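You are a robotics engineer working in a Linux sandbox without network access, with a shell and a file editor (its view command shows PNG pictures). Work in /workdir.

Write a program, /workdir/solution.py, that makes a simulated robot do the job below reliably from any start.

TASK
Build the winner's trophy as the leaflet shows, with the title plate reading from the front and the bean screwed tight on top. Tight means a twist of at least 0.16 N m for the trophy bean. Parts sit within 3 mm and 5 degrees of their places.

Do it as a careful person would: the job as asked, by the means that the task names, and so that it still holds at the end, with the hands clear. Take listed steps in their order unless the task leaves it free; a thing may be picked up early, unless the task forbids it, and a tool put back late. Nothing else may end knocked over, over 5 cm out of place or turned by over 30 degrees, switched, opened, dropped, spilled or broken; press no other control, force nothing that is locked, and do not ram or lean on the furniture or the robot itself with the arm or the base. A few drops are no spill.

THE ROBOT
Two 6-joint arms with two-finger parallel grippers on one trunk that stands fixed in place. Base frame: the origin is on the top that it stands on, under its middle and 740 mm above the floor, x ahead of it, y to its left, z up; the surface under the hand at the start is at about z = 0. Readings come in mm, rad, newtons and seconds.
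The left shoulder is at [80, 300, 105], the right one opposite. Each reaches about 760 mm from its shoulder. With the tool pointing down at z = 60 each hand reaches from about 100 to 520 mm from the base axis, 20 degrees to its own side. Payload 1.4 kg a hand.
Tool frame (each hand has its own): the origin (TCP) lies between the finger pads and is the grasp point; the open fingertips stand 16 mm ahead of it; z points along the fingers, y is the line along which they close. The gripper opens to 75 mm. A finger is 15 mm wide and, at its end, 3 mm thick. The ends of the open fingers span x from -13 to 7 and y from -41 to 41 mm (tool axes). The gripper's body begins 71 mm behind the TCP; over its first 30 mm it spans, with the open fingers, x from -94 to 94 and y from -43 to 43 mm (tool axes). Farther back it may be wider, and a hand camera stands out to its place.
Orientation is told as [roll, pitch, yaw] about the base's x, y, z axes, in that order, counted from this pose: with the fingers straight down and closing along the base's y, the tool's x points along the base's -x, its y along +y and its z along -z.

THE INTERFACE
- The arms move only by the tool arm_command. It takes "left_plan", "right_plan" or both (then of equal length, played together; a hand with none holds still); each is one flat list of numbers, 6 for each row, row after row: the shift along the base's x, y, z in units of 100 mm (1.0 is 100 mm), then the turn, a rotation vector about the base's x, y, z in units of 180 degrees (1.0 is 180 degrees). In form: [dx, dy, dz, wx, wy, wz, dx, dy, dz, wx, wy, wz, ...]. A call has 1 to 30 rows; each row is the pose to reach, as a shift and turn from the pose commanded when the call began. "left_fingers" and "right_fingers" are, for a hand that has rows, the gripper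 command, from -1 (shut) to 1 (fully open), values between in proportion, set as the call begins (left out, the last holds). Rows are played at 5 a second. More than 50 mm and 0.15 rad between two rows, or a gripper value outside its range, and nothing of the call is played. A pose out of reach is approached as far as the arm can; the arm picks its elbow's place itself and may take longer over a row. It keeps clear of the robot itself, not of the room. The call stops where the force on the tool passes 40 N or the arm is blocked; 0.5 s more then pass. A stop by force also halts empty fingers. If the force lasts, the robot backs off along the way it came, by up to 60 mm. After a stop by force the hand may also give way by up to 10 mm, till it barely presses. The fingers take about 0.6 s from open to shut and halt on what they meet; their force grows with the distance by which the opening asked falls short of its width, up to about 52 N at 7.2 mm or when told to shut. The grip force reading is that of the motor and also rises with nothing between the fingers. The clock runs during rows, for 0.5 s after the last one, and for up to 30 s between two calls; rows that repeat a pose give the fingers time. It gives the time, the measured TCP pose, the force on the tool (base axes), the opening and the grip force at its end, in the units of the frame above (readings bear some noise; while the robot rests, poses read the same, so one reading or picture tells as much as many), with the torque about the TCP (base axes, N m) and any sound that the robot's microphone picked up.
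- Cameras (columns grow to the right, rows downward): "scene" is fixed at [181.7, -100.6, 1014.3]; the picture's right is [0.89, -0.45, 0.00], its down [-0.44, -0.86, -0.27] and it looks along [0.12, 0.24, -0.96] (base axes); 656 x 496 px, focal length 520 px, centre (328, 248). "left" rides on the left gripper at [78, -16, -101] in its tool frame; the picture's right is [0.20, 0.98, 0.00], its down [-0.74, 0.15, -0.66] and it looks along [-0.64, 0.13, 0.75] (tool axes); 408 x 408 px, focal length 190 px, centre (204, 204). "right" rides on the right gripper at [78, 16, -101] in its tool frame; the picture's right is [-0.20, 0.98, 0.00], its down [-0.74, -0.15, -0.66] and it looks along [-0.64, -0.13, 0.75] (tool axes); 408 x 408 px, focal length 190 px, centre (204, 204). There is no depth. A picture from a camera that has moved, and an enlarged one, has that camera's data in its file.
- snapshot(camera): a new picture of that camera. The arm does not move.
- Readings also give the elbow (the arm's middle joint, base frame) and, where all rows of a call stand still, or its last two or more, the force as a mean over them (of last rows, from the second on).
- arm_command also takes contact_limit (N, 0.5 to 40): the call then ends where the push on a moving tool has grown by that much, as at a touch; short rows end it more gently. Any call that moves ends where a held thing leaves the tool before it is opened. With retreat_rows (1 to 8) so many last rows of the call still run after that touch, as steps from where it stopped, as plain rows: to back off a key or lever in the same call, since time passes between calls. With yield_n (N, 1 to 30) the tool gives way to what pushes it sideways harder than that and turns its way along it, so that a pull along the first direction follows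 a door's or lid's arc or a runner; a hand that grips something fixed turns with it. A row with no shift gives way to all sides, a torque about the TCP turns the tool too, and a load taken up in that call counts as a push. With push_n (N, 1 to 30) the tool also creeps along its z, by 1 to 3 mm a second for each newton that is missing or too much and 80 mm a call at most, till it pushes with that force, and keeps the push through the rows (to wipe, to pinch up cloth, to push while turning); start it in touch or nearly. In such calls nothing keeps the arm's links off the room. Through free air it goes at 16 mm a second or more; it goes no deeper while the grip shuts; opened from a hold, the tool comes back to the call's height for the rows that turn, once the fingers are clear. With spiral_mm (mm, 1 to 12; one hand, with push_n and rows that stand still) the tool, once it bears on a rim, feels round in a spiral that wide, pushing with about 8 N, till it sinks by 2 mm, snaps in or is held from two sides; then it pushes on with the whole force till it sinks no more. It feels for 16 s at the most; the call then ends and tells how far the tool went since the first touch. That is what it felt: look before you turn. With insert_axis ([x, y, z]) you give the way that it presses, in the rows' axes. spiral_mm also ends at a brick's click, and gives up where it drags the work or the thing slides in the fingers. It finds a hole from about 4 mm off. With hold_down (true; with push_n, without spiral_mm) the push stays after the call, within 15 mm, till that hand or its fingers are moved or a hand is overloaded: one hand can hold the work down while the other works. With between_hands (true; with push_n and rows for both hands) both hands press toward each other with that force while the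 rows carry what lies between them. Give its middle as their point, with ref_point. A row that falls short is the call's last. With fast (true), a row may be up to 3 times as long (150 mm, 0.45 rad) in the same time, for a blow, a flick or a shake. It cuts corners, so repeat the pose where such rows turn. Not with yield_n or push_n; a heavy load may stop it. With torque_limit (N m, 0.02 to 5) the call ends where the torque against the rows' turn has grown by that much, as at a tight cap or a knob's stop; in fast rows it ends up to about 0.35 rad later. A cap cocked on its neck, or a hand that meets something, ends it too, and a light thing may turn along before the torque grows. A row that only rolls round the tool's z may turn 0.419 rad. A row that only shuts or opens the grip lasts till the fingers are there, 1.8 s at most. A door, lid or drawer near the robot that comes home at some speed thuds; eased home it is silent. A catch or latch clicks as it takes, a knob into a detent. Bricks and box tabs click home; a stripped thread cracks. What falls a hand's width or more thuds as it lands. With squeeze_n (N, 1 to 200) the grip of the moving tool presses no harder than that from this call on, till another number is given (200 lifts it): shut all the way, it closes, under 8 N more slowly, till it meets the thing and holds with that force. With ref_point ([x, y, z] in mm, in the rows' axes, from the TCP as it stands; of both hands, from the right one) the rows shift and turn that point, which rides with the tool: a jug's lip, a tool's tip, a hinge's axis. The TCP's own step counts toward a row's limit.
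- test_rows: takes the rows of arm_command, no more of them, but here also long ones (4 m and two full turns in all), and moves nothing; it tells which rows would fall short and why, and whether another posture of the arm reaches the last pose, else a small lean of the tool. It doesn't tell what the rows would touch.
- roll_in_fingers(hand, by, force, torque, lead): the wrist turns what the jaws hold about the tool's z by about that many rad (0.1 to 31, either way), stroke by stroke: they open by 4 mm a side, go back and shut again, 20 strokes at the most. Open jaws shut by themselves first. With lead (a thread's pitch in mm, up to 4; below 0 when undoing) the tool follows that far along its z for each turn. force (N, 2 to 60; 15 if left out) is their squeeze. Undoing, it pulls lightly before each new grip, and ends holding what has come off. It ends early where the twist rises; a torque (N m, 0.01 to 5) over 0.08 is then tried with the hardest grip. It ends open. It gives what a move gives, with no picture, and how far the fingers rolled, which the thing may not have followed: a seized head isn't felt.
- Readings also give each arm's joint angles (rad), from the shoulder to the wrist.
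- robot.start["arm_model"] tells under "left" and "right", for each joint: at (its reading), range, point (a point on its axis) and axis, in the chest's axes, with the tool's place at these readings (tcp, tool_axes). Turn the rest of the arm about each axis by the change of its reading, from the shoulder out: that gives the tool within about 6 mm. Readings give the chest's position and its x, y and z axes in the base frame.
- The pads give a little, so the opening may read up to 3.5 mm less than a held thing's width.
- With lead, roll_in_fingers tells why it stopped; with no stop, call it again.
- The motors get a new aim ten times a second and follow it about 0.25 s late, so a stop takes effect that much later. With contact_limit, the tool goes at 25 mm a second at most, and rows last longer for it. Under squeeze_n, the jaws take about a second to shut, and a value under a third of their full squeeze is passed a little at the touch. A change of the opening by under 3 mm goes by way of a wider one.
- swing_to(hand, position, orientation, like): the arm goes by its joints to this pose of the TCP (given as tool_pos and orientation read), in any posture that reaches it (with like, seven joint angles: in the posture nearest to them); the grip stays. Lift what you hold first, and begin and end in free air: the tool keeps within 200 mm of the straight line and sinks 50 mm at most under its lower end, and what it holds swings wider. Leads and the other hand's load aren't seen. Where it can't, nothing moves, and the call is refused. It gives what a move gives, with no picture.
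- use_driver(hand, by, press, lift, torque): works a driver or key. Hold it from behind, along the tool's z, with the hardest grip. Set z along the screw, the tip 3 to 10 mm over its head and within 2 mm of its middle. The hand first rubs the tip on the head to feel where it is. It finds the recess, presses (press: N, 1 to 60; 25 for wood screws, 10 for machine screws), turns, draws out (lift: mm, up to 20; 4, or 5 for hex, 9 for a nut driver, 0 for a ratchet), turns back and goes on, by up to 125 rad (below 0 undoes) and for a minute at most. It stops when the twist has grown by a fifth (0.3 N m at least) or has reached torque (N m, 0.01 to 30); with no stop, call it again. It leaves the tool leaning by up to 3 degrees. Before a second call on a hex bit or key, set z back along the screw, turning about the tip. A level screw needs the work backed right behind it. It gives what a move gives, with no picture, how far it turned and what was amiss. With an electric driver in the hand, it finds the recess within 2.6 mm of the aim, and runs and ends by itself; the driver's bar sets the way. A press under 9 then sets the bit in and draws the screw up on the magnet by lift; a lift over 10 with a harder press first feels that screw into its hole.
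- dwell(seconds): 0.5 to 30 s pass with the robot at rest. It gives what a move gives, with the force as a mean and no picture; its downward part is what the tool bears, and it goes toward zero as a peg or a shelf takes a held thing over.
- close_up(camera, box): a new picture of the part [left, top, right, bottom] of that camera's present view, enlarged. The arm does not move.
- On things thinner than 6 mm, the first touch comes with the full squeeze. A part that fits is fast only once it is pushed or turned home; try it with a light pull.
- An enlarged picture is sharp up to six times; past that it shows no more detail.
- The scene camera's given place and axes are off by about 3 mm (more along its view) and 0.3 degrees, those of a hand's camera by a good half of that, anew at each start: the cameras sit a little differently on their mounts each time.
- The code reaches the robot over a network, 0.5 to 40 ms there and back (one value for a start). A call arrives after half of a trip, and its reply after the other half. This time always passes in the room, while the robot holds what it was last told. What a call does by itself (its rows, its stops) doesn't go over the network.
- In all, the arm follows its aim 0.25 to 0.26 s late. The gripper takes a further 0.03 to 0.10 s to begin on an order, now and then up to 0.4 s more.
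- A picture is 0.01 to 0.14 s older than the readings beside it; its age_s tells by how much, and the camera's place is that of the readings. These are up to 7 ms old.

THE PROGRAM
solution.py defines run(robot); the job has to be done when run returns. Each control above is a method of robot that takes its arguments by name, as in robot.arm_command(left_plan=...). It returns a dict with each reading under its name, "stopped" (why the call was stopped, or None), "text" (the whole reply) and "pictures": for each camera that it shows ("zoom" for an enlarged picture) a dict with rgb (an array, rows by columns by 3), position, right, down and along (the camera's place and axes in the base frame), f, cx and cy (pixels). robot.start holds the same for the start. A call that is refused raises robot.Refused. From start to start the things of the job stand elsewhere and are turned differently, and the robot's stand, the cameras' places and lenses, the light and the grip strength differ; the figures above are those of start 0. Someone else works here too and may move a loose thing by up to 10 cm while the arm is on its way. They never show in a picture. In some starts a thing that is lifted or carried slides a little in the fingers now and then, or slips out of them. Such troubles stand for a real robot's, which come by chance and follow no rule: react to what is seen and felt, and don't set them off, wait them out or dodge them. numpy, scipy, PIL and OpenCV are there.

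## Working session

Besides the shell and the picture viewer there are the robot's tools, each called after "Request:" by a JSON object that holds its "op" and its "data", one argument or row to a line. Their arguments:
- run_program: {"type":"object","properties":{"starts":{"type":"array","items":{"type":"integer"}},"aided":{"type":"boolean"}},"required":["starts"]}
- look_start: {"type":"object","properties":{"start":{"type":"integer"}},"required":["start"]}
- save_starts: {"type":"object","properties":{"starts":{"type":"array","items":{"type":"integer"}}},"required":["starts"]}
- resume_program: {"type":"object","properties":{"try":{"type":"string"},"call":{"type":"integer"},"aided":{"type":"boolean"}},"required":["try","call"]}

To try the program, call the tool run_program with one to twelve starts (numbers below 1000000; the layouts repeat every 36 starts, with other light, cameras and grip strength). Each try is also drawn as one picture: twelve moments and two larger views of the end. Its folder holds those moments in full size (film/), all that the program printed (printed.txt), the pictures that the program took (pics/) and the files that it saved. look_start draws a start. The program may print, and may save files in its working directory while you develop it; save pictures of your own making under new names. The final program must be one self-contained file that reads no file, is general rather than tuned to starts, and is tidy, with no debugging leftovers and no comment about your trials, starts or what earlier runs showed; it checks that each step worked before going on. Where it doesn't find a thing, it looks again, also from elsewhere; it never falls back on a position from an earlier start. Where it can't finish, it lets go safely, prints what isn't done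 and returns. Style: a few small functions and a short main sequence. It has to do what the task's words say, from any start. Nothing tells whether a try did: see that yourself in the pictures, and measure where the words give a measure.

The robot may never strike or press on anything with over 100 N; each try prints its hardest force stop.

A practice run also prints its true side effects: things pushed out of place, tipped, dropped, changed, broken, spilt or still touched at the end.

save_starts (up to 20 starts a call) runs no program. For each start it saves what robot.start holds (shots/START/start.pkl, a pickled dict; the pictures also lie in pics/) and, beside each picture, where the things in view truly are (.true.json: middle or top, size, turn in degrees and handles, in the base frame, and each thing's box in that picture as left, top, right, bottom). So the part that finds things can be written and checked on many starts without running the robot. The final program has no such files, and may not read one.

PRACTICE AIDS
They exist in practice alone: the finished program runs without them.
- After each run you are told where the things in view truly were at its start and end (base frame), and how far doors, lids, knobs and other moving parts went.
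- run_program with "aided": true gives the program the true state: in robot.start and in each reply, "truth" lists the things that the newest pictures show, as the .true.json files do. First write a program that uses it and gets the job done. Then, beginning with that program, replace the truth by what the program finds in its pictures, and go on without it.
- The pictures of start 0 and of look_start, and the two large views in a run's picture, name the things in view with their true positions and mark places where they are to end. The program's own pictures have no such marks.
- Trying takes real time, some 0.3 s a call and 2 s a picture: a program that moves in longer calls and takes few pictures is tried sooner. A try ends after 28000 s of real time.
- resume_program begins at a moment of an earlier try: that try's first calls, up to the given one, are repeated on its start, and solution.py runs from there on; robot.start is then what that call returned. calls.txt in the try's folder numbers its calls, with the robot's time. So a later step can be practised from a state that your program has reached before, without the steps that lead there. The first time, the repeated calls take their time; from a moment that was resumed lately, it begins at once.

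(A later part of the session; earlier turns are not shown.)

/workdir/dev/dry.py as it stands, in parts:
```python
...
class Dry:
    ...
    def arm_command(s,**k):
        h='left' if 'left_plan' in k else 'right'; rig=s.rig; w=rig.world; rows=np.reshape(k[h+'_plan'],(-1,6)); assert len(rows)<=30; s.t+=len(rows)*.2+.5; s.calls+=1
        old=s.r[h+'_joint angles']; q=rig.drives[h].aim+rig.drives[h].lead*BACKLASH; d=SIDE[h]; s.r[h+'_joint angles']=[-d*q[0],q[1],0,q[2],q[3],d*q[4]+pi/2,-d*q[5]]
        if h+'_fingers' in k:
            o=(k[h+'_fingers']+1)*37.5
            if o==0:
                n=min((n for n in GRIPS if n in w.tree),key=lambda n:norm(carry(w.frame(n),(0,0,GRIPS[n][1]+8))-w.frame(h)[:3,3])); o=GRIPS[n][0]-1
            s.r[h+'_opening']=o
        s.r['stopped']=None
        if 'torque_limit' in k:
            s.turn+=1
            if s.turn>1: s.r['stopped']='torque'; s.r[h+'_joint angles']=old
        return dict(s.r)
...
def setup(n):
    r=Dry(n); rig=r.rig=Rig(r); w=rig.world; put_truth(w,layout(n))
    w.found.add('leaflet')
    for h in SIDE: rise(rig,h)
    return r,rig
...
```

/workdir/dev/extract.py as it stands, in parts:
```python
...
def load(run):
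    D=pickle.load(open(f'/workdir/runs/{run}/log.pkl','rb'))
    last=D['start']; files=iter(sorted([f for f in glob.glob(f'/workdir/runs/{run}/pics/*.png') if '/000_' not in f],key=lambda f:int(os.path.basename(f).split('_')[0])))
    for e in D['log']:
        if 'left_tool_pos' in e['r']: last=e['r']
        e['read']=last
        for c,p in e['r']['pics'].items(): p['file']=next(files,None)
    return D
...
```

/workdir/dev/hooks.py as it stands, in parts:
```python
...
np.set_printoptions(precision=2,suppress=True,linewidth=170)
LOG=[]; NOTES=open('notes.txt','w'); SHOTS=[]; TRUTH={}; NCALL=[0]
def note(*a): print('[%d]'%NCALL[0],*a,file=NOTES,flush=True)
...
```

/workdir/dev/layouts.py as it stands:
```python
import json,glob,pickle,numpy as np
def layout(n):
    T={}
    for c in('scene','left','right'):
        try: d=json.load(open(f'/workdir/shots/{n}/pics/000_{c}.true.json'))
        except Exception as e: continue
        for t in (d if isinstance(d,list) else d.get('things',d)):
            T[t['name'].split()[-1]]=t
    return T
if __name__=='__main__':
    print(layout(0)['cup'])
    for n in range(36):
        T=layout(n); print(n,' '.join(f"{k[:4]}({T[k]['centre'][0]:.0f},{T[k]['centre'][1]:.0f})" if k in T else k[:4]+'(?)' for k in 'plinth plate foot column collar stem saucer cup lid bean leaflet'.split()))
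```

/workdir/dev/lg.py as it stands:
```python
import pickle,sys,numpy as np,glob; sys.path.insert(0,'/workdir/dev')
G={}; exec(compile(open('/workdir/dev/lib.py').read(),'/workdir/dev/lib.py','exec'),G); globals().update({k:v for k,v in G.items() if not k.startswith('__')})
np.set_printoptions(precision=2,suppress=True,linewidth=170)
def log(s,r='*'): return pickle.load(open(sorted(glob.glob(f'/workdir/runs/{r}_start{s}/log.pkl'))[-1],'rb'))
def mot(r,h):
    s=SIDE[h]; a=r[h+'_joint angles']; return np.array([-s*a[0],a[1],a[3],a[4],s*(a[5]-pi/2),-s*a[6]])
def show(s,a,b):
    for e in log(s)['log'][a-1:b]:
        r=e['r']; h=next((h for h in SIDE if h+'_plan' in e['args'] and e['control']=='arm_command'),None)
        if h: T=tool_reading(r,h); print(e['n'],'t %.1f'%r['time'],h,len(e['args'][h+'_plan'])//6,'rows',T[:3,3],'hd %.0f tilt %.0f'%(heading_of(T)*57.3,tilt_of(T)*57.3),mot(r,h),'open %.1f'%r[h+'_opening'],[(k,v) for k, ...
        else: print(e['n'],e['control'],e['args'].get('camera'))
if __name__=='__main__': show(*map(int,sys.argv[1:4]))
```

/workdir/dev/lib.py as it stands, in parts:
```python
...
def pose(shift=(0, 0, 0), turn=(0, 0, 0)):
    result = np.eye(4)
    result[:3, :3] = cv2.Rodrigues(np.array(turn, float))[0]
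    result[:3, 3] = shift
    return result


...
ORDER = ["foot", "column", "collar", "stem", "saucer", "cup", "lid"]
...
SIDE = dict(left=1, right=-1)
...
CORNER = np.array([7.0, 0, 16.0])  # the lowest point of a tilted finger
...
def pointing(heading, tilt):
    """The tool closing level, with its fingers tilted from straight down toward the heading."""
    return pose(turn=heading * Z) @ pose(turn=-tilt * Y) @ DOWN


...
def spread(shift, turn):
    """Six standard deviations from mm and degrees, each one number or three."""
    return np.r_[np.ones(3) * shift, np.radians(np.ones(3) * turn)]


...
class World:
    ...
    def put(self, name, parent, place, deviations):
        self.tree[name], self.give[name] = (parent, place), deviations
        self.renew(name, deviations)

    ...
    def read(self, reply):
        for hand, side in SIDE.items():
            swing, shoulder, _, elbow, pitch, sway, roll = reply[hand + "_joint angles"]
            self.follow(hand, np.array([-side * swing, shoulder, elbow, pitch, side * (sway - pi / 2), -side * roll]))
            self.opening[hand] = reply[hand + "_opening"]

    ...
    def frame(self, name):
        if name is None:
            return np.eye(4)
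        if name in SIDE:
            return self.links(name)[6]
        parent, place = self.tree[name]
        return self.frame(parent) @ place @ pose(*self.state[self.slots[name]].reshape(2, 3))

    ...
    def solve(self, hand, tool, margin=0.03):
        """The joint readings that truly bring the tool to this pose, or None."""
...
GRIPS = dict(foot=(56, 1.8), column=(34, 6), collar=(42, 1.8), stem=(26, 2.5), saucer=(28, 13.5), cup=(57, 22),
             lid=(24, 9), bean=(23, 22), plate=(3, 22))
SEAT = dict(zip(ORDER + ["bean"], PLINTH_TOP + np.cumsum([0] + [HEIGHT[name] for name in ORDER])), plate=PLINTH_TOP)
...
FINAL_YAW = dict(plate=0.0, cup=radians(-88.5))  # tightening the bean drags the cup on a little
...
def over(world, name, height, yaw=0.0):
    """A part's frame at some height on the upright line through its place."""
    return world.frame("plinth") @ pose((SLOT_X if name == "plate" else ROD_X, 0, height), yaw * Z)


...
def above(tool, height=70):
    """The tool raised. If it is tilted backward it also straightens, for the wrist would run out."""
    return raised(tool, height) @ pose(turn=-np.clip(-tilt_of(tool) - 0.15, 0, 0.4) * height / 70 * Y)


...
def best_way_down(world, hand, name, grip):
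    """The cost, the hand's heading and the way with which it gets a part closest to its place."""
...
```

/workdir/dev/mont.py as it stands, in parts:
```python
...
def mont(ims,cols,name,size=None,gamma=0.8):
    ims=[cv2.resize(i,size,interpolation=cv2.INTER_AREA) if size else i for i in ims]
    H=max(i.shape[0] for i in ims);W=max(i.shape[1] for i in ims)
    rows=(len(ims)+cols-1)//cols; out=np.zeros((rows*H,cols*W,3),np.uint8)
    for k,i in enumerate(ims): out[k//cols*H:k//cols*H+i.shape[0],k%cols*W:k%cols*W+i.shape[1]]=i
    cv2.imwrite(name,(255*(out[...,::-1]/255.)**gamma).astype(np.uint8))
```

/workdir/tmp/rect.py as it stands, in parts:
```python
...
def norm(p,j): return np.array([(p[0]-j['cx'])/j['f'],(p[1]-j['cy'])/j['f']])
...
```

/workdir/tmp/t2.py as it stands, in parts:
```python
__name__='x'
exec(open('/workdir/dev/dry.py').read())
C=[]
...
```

```bash
cd /workdir && python - <<'E'
import sys,glob,re; sys.path.insert(0,'dev')
from lg import *
for f in sorted(glob.glob('runs/03[1-6]_start*/notes.txt')):
    t=open(f).read()
    for m in re.finditer(r'\[(\d+)\] TROUBLE (\w+) .*left the tool',t):
        n=int(m.group(1)); name=m.group(2); D=pickle.load(open(f.replace('notes.txt','log.pkl'),'rb')); L=D['log']
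        c=[int(a) for a in re.findall(r'\[(\d+)\] closed '+name,t) if int(a)<n][-1]
        h='left' if 'left_plan' in L[n-1]['args'] else 'right'
        P=[L[i]['hands'][h][:3,3] for i in range(c-1,n)]
        after=next(([x for x in e['r']['truth'] if x['name'].endswith(name)][0] for e in L[n:] if any(x['name'].endswith(name) for x in e['r'].get('truth') or [])),None)
        print(f[5:17],name,'dt %.1f'%(L[n-1]['r']['time']-L[c+0]['r']['time']),'path %.0f'%sum(norm(a-b) for a,b in zip(P,P[1:])),'from',P[0].round(),'at',P[-1].round(),'open',L[n-1]['r'][h+'_opening'],L[n-1]['r'].get('heard'),after and (after['centre'],after['tilt']))
E
```

```text
031_start108 saucer dt 5.7 path 3 from [315. 485. 362.] at [315. 484. 360.] open 37.4 None ([302.0, 50.0, 136.0], 0)
031_start118 plate dt 10.7 path 328 from [282. 232.  47.] at [183.  -3. 112.] open 0.0 thud ([172.0, -68.0, 24.0], 11)
034_start128 cup dt 4.6 path 97 from [329. 172.  38.] at [327. 142. 110.] open 20.9 thud ([445.0, 133.0, 19.0], 180)
035_start142 saucer dt 7.3 path 264 from [ 255. -195.   30.] at [ 252. -106.  272.] open 0.7 thud ([256.0, -145.0, 10.0], 0)
036_start112 collar dt 2.0 path 68 from [370. -90.  17.] at [370. -90.  85.] open 8.8 None ([330.0, -41.0, 6.0], 180)
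036_start113 saucer dt 0.0 path 25 from [ 204. -491.   28.] at [ 203. -491.   53.] open 0.0 None ([198.0, -494.0, 10.0], 0)
036_start116 foot dt 4.7 path 245 from [ 423. -289.   18.] at [ 400. -145.  189.] open 17.7 thud ([394.0, -144.0, 16.0], 16)
```

```bash
cd /workdir && cat dev/handle0.py | head -40; cat dev/mont.py; ls runs/036_start115/pics | wc -l; grep -h "SHOT" runs/036_start115/notes.txt | head -5
```

```text
exec(open('/workdir/dev/lg.py').read().split('if __name__')[0])
from mont import mont
D=pickle.load(open('/workdir/tmp/handle.pkl','rb')); start=pickle.load(open('/workdir/shots/0/start.pkl','rb'))
def view_of(o):
    w=World(start); w.read(o['r'])
    for n,(par,F) in o['tree'].items():
        if n in SOLIDS or 'camera' in n: w.put(n,None,F,spread(0,0))
    F=w.frame('cup'); w.put('cup',None,pose(F[:3,3],radians(o['yaw'])*Z),spread(0,0))
    return View(w,o['cam'],dict(o['pic'],rgb=cv2.imread(o['file'])[...,::-1].copy()))
if __name__=='__main__':
  a=np.linspace(-pi/2,pi/2,13); LOOP=np.vstack([[(x,0,16.5) for x in(29,31,33,35)],np.c_[36.6+7*np.cos(a),0*a,23.5+7*np.sin(a)],[(x,0,30.5) for x in(35,33,31)]])
  ims=[]
  for o in D[::4]:
    v=view_of(o); w=v.world; eye=w.frame(v.camera)[:3,3]; line=carry(w.frame('cup'),LOOP)
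    if hidden(eye,line,w.bodies(['cup'])[:1],0).mean()>.5: continue
    out=np.cross(np.gradient(line,axis=0),line-eye); out/=norm(out,axis=1,keepdims=True)
    px=v.project(np.vstack([line+3.3*out,line-3.3*out]))[0]; c=px.mean(0); k=240/(44*v.focal/v.project(line)[1].mean())
    im=cv2.warpAffine(v.rgb,np.float32([[k,0,120-k*(c[0]-.5)],[0,k,120-k*(c[1]-.5)]]),(240,240))
    for p in (px-c)*k+120: cv2.circle(im,(int(p[0]),int(p[1])),1,(0,255,0),-1)
    cv2.putText(im,'%s %d'%(o['run'][-3:],o['n']),(2,14),0,.5,(255,255,0),1); ims.append(im)
  print(len(ims)); mont(ims[:30],6,'/workdir/tmp/a.png',gamma=.7)
import cv2,numpy as np
def mont(ims,cols,name,size=None,gamma=0.8):
    ims=[cv2.resize(i,size,interpolation=cv2.INTER_AREA) if size else i for i in ims]
    H=max(i.shape[0] for i in ims);W=max(i.shape[1] for i in ims)
    rows=(len(ims)+cols-1)//cols; out=np.zeros((rows*H,cols*W,3),np.uint8)
    for k,i in enumerate(ims): out[k//cols*H:k//cols*H+i.shape[0],k%cols*W:k%cols*W+i.shape[1]]=i
    cv2.imwrite(name,(255*(out[...,::-1]/255.)**gamma).astype(np.uint8))
256
[76] SHOT plate scene {'name': 'title plate', 'centre': [240.0, 2.0, 64.0], 'size': [90.0, 3.0, 36.0], 'yaw': -90.0, 'tilt': 5, 'foot_top_z': [42.0, 85.0]}
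[80] SHOT plate left {'name': 'title plate', 'centre': [240.0, 2.0, 64.0], 'size': [90.0, 3.0, 36.0], 'yaw': -90.0, 'tilt': 5, 'foot_top_z': [42.0, 85.0]}
[85] SHOT plate right {'name': 'title plate', 'centre': [240.0, 2.0, 64.0], 'size': [90.0, 3.0, 36.0], 'yaw': -90.0, 'tilt': 5, 'foot_top_z': [42.0, 85.0]}
[113] SHOT column scene {'name': 'trophy column', 'centre': [462.0, -7.0, 16.0], 'size': [34.0, 32.0, 34.0], 'yaw': -172.0, 'tilt': 90, 'foot_top_z': [-7.0, 39.0]}
[116] SHOT column right {'name': 'trophy column', 'centre': [462.0, -7.0, 16.0], 'size': [34.0, 32.0, 34.0], 'yaw': -172.0, 'tilt': 90, 'foot_top_z': [-7.0, 39.0]}
```

```bash
cd /workdir && cat dev/handle_data.py; ls runs/036_start115/pics | sed -n 100,112p; sed -n 110,118p runs/036_start115/calls.txt | cut -c1-120
```

```text
exec(open('/workdir/dev/lg.py').read().split('if __name__')[0])
import json
out=[]
for d in sorted(glob.glob('/workdir/runs/03[14]_*')):
    L=pickle.load(open(d+'/log.pkl','rb'))['log']; files=sorted(glob.glob(d+'/pics/*.png')); k=3; truth=None; r=None
    files=[f for f in files if not f.split('/')[-1].startswith('000_')]; k=0
    for e in L:
        for t in e['r'].get('truth') or []:
            if t['name']=='trophy cup': truth=t
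        if 'left_opening' in e['r']: r=e['r']
        if not e['r']['pics']: continue
        f=files[k] if k<len(files) else None; k+=1
        tree=e.get('after') or e['tree']
        if tree.get('cup',(0,))[0]=='plinth' and 'cup' in [x[0] for x in e.get('fits',[])] and f:
            p=list(e['r']['pics'].values())[0]; j=json.load(open(f[:-4]+'.json'))
            out.append(dict(run=d[-12:],n=e['n'],file=f,pic=p,tree=tree,cam=e['args']['camera'],yaw=truth['yaw'],r=r,hands=e['hands'],fits=e['fits'],ok=abs(j.get('f',j.get('focal',0))-p['f'])<1))
pickle.dump(out,open('/workdir/tmp/handle.pkl','wb')); print(len(out),sum(o['ok'] for o in out),j.keys())
071_zoom.png
073_zoom.json
073_zoom.png
088_scene.json
088_scene.png
089_zoom.json
089_zoom.png
091_zoom.json
091_zoom.png
092_left.json
092_left.png
093_zoom.json
093_zoom.png
110 149.9 s dwell
111 153.7 s arm_command
112 153.8 s snapshot
113 153.8 s close_up
114 157.6 s arm_command
115 157.6 s snapshot
116 157.6 s close_up
117 161.6 s arm_command
118 165.8 s arm_command
```

```bash
cd /workdir && cat > dev/fall_data.py <<'E'
exec(open('/workdir/dev/lg.py').read().split('if __name__')[0])
import json,re,ast
out=[]
for d in sorted(glob.glob('/workdir/runs/036_*')):
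    L=pickle.load(open(d+'/log.pkl','rb'))['log']; files=sorted(glob.glob(d+'/pics/*.png')); r=None; T={}
    files=[f for f in files if not f.split('/')[-1].startswith('000_')]; k=0
    shots={int(m.group(1)):m.group(2) for m in re.finditer(r'\[(\d+)\] SHOT (\w+)',open(d+'/notes.txt').read())}
    prev=None
    for e in L:
        for t in e['r'].get('truth') or []: T[t['name'].split()[-1]]=t
        if 'left_opening' in e['r']: r=e['r']
        if not e['r']['pics']: continue
        f=files[k] if k<len(files) else None; k+=1
        p=list(e['r']['pics'].values())[0]
        if e['n'] in shots and e['control']=='close_up' and f:
            j=json.load(open(f[:-4]+'.json')); name=shots[e['n']]
            out.append(dict(run=d[-3:],n=e['n'],name=name,file=f,pic=p,wide=prev,tree=e['tree'],cam=e['args']['camera'],truth=dict(T),r=r,ok=abs(j.get('f',j.get('focal',0))-p['f'])<1))
        prev=(f,p)
pickle.dump(out,open('/workdir/tmp/fall.pkl','wb')); print(len(out),sum(o['ok'] for o in out))
E
python dev/fall_data.py; cat > dev/fall0.py <<'E'
exec(open('/workdir/dev/lg.py').read().split('if __name__')[0])
from mont import mont
D=pickle.load(open('/workdir/tmp/fall.pkl','rb'))
if __name__=='__main__':
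  ims=[]
  for o in D:
    t=o['truth'][o['name']]
    if o['cam']!='scene' and eval(sys.argv[1]):
        im=cv2.imread(o['file'])[...,::-1].copy(); im=cv2.resize(im,(240,240),interpolation=cv2.INTER_AREA)
        cv2.putText(im,'%s %d %s t%d z%d'%(o['run'],o['n'],o['name'],t['tilt'],t['centre'][2]),(2,14),0,.5,(255,255,0),1); ims.append(im)
  print(len(ims)); mont(ims[:36],6,'/workdir/tmp/a.png',gamma=.7)
E
python dev/fall0.py "t['centre'][2]>40 and o['name'] in ('collar','stem','column','saucer') and t['centre'][2]<100 or o['name']=='plate' and t['tilt']>20"
```

```text
265 265
40
```

View /workdir/tmp/a.png

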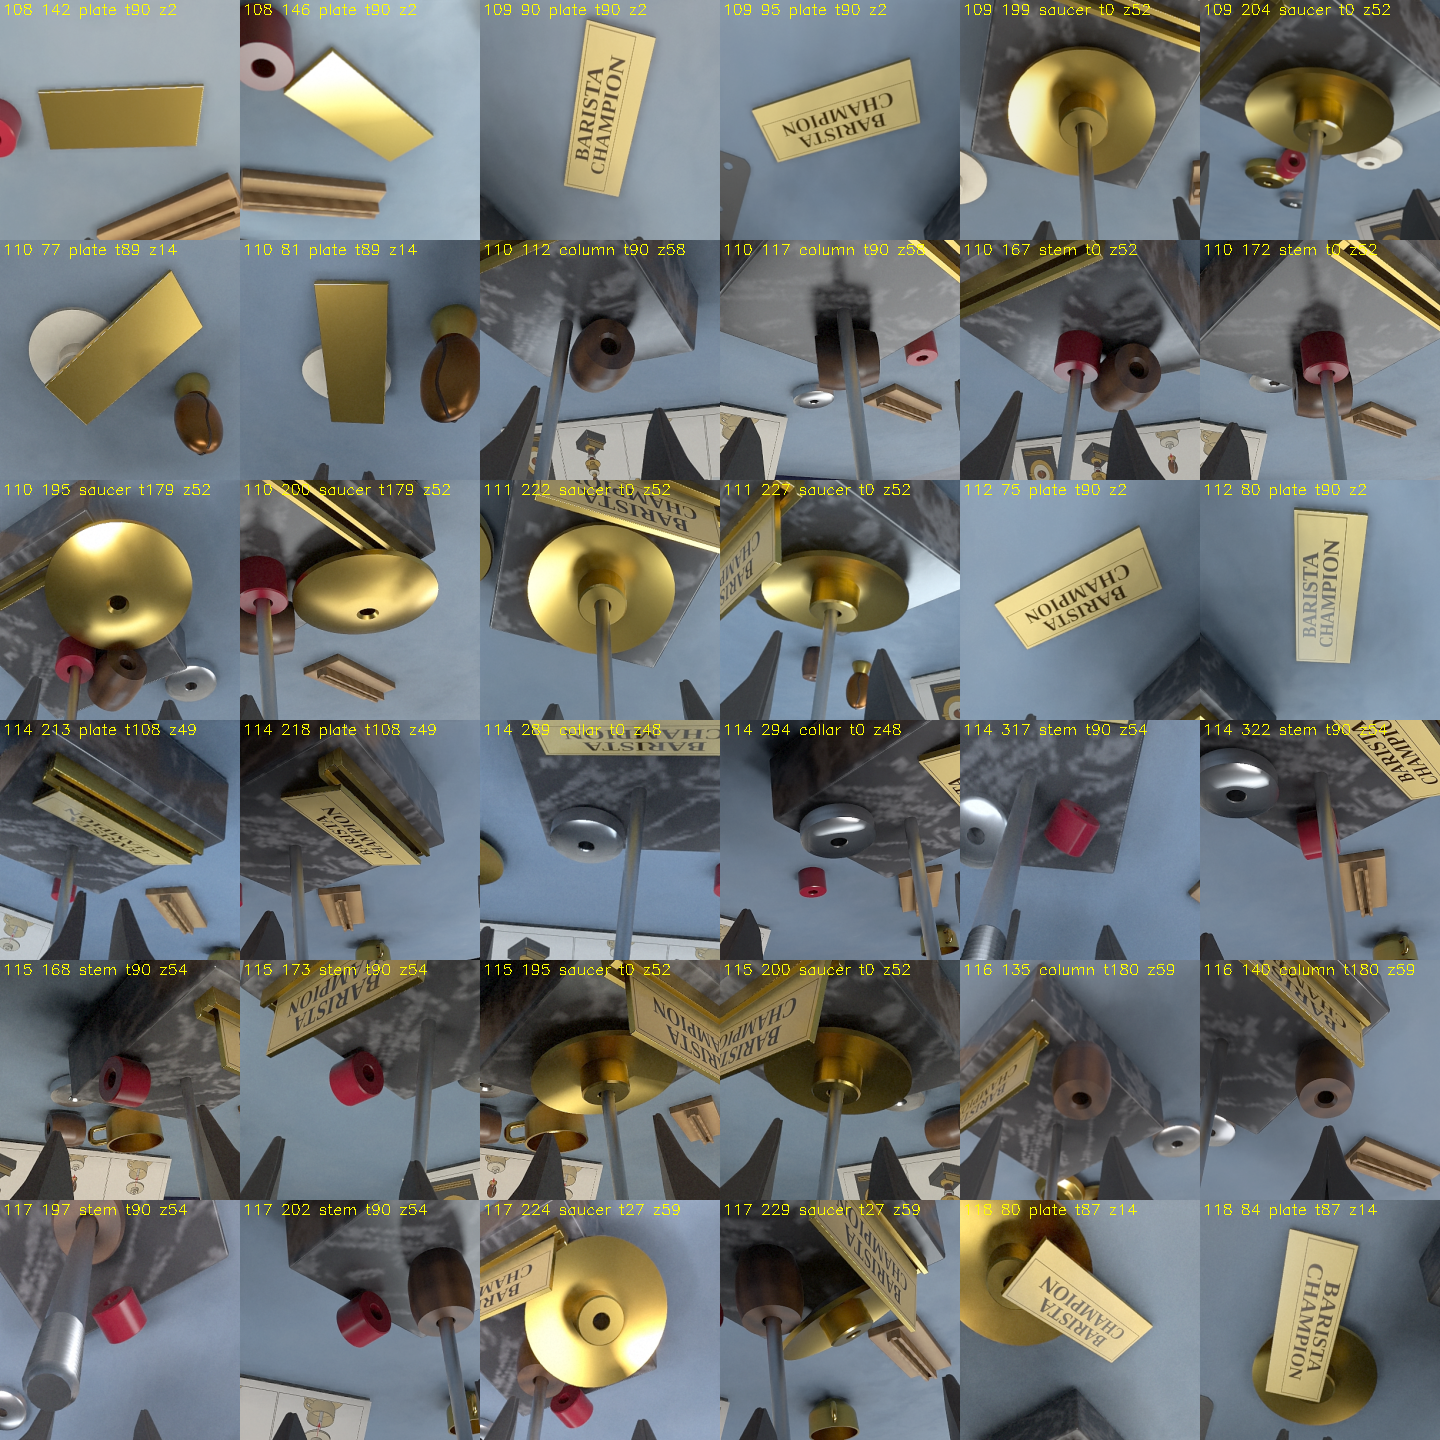

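```bash
cd /workdir && cat > dev/feas.py <<'E'
exec(open('/workdir/dev/dry.py').read().split("if __name__=='__main__'")[0])
def g(name,heading,tilt):
    off=max(-2.5,6-11.5*np.cos(tilt))
    return pose(GRIPS[name][1]*Z,heading*Z)@pose(off*X)@pointing(0,tilt)@pose(-CORNER)
seen=set()
for n in range(36):
    P=tuple(layout(n)['plinth']['centre'][:2])
    if P in seen: continue
    seen.add(P); r,rig=setup(n); w=rig.world; out=[]
    for name in ['plate']+ORDER+['bean']:
        if name in('column','stem','bean'):
            out.append(name+' '+' '.join('/'.join('%.0f'%best_way_down(w,h,name,g(name,0,radians(t)))[0] for h in SIDE) for t in (57,65,75,85,95)))
        w.put(name,'plinth',inv(w.frame('plinth'))@over(w,name,SEAT[name],FINAL_YAW.get(name,0)),spread(1,1))
    print(P,' | '.join(out),flush=True)
for d in range(120,560,40):
    print(d,[t for t in range(-35,15,5) if w.solve('left',pose((60+d,300,22))@pointing(0,radians(t)),.05) is not None and w.solve('left',above(pose((60+d,300,22))@pointing(0,radians(t))),.05) is not None])
E
export OMP_NUM_THREADS=1; python dev/feas.py
```

```text
(290.0, 50.0) column 0/0 0/0 0/0 20/20 62/48 | stem 0/0 0/0 0/0 0/0 16/0 | bean 0/0 0/0 0/0 0/0 0/0
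(290.0, -150.0) column 0/0 0/0 0/6 20/34 48/90 | stem 0/0 0/0 0/0 0/0 0/58 | bean 0/0 0/0 0/0 0/0 0/0
(290.0, -50.0) column 0/0 0/0 6/0 20/20 48/62 | stem 0/0 0/0 0/0 0/0 0/16 | bean 0/0 0/0 0/0 0/0 0/0
(291.0, 250.0) column 0/inf 0/0 20/0 48/20 inf/48 | stem 0/inf 0/0 0/0 0/0 inf/0 | bean 0/inf 0/0 0/0 0/0 0/0
(290.0, 0.0) column 0/0 0/0 0/0 20/20 48/48 | stem 0/0 0/0 0/0 0/0 16/16 | bean 0/0 0/0 0/0 0/0 0/0
(240.0, 100.0) column 0/0 0/0 6/0 34/20 104/48 | stem 0/0 0/0 0/0 0/0 58/0 | bean 0/0 0/0 0/0 0/0 0/0
(240.0, 0.0) column 0/0 0/0 0/0 20/20 62/62 | stem 0/0 0/0 0/0 0/0 16/16 | bean 0/0 0/0 0/0 0/0 0/0
(240.0, -200.0) column 0/34 0/62 20/90 20/inf 48/inf | stem 0/0 0/16 0/44 0/inf 0/inf | bean 0/0 0/0 0/0 0/0 0/inf
(290.0, 100.0) column 0/0 0/0 6/0 20/20 62/48 | stem 0/0 0/0 0/0 0/0 16/0 | bean 0/0 0/0 0/0 0/0 0/0
(290.0, 150.0) column 0/0 0/0 6/0 34/20 90/48 | stem 0/0 0/0 0/0 0/0 58/0 | bean 0/0 0/0 0/0 0/0 0/0
(240.0, -100.0) column 0/0 0/0 0/6 20/34 48/104 | stem 0/0 0/0 0/0 0/0 0/58 | bean 0/0 0/0 0/0 0/0 0/0
120 [-35, -30, -25, -20, -15, -10, -5, 0, 5, 10]
160 [-35, -30, -25, -20, -15, -10, -5, 0, 5, 10]
200 [-35, -30, -25, -20, -15, -10, -5, 0, 5, 10]
240 [-35, -30, -25, -20, -15, -10, -5, 0, 5, 10]
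280 [-25, -20, -15, -10, -5, 0, 5, 10]
320 [-20, -15, -10, -5, 0, 5, 10]
360 [-5, 0, 5, 10]
400 [0, 5, 10]
440 [5, 10]
480 []
520 []
```

```bash
cd /workdir && rm -rf src_bak3 && cp -r src src_bak3 && python dev/fall0.py "t['centre'][2]<40 and t['tilt']>40 and o['name'] in ('foot','lid','cup','saucer','bean')"
```

```text
34
```

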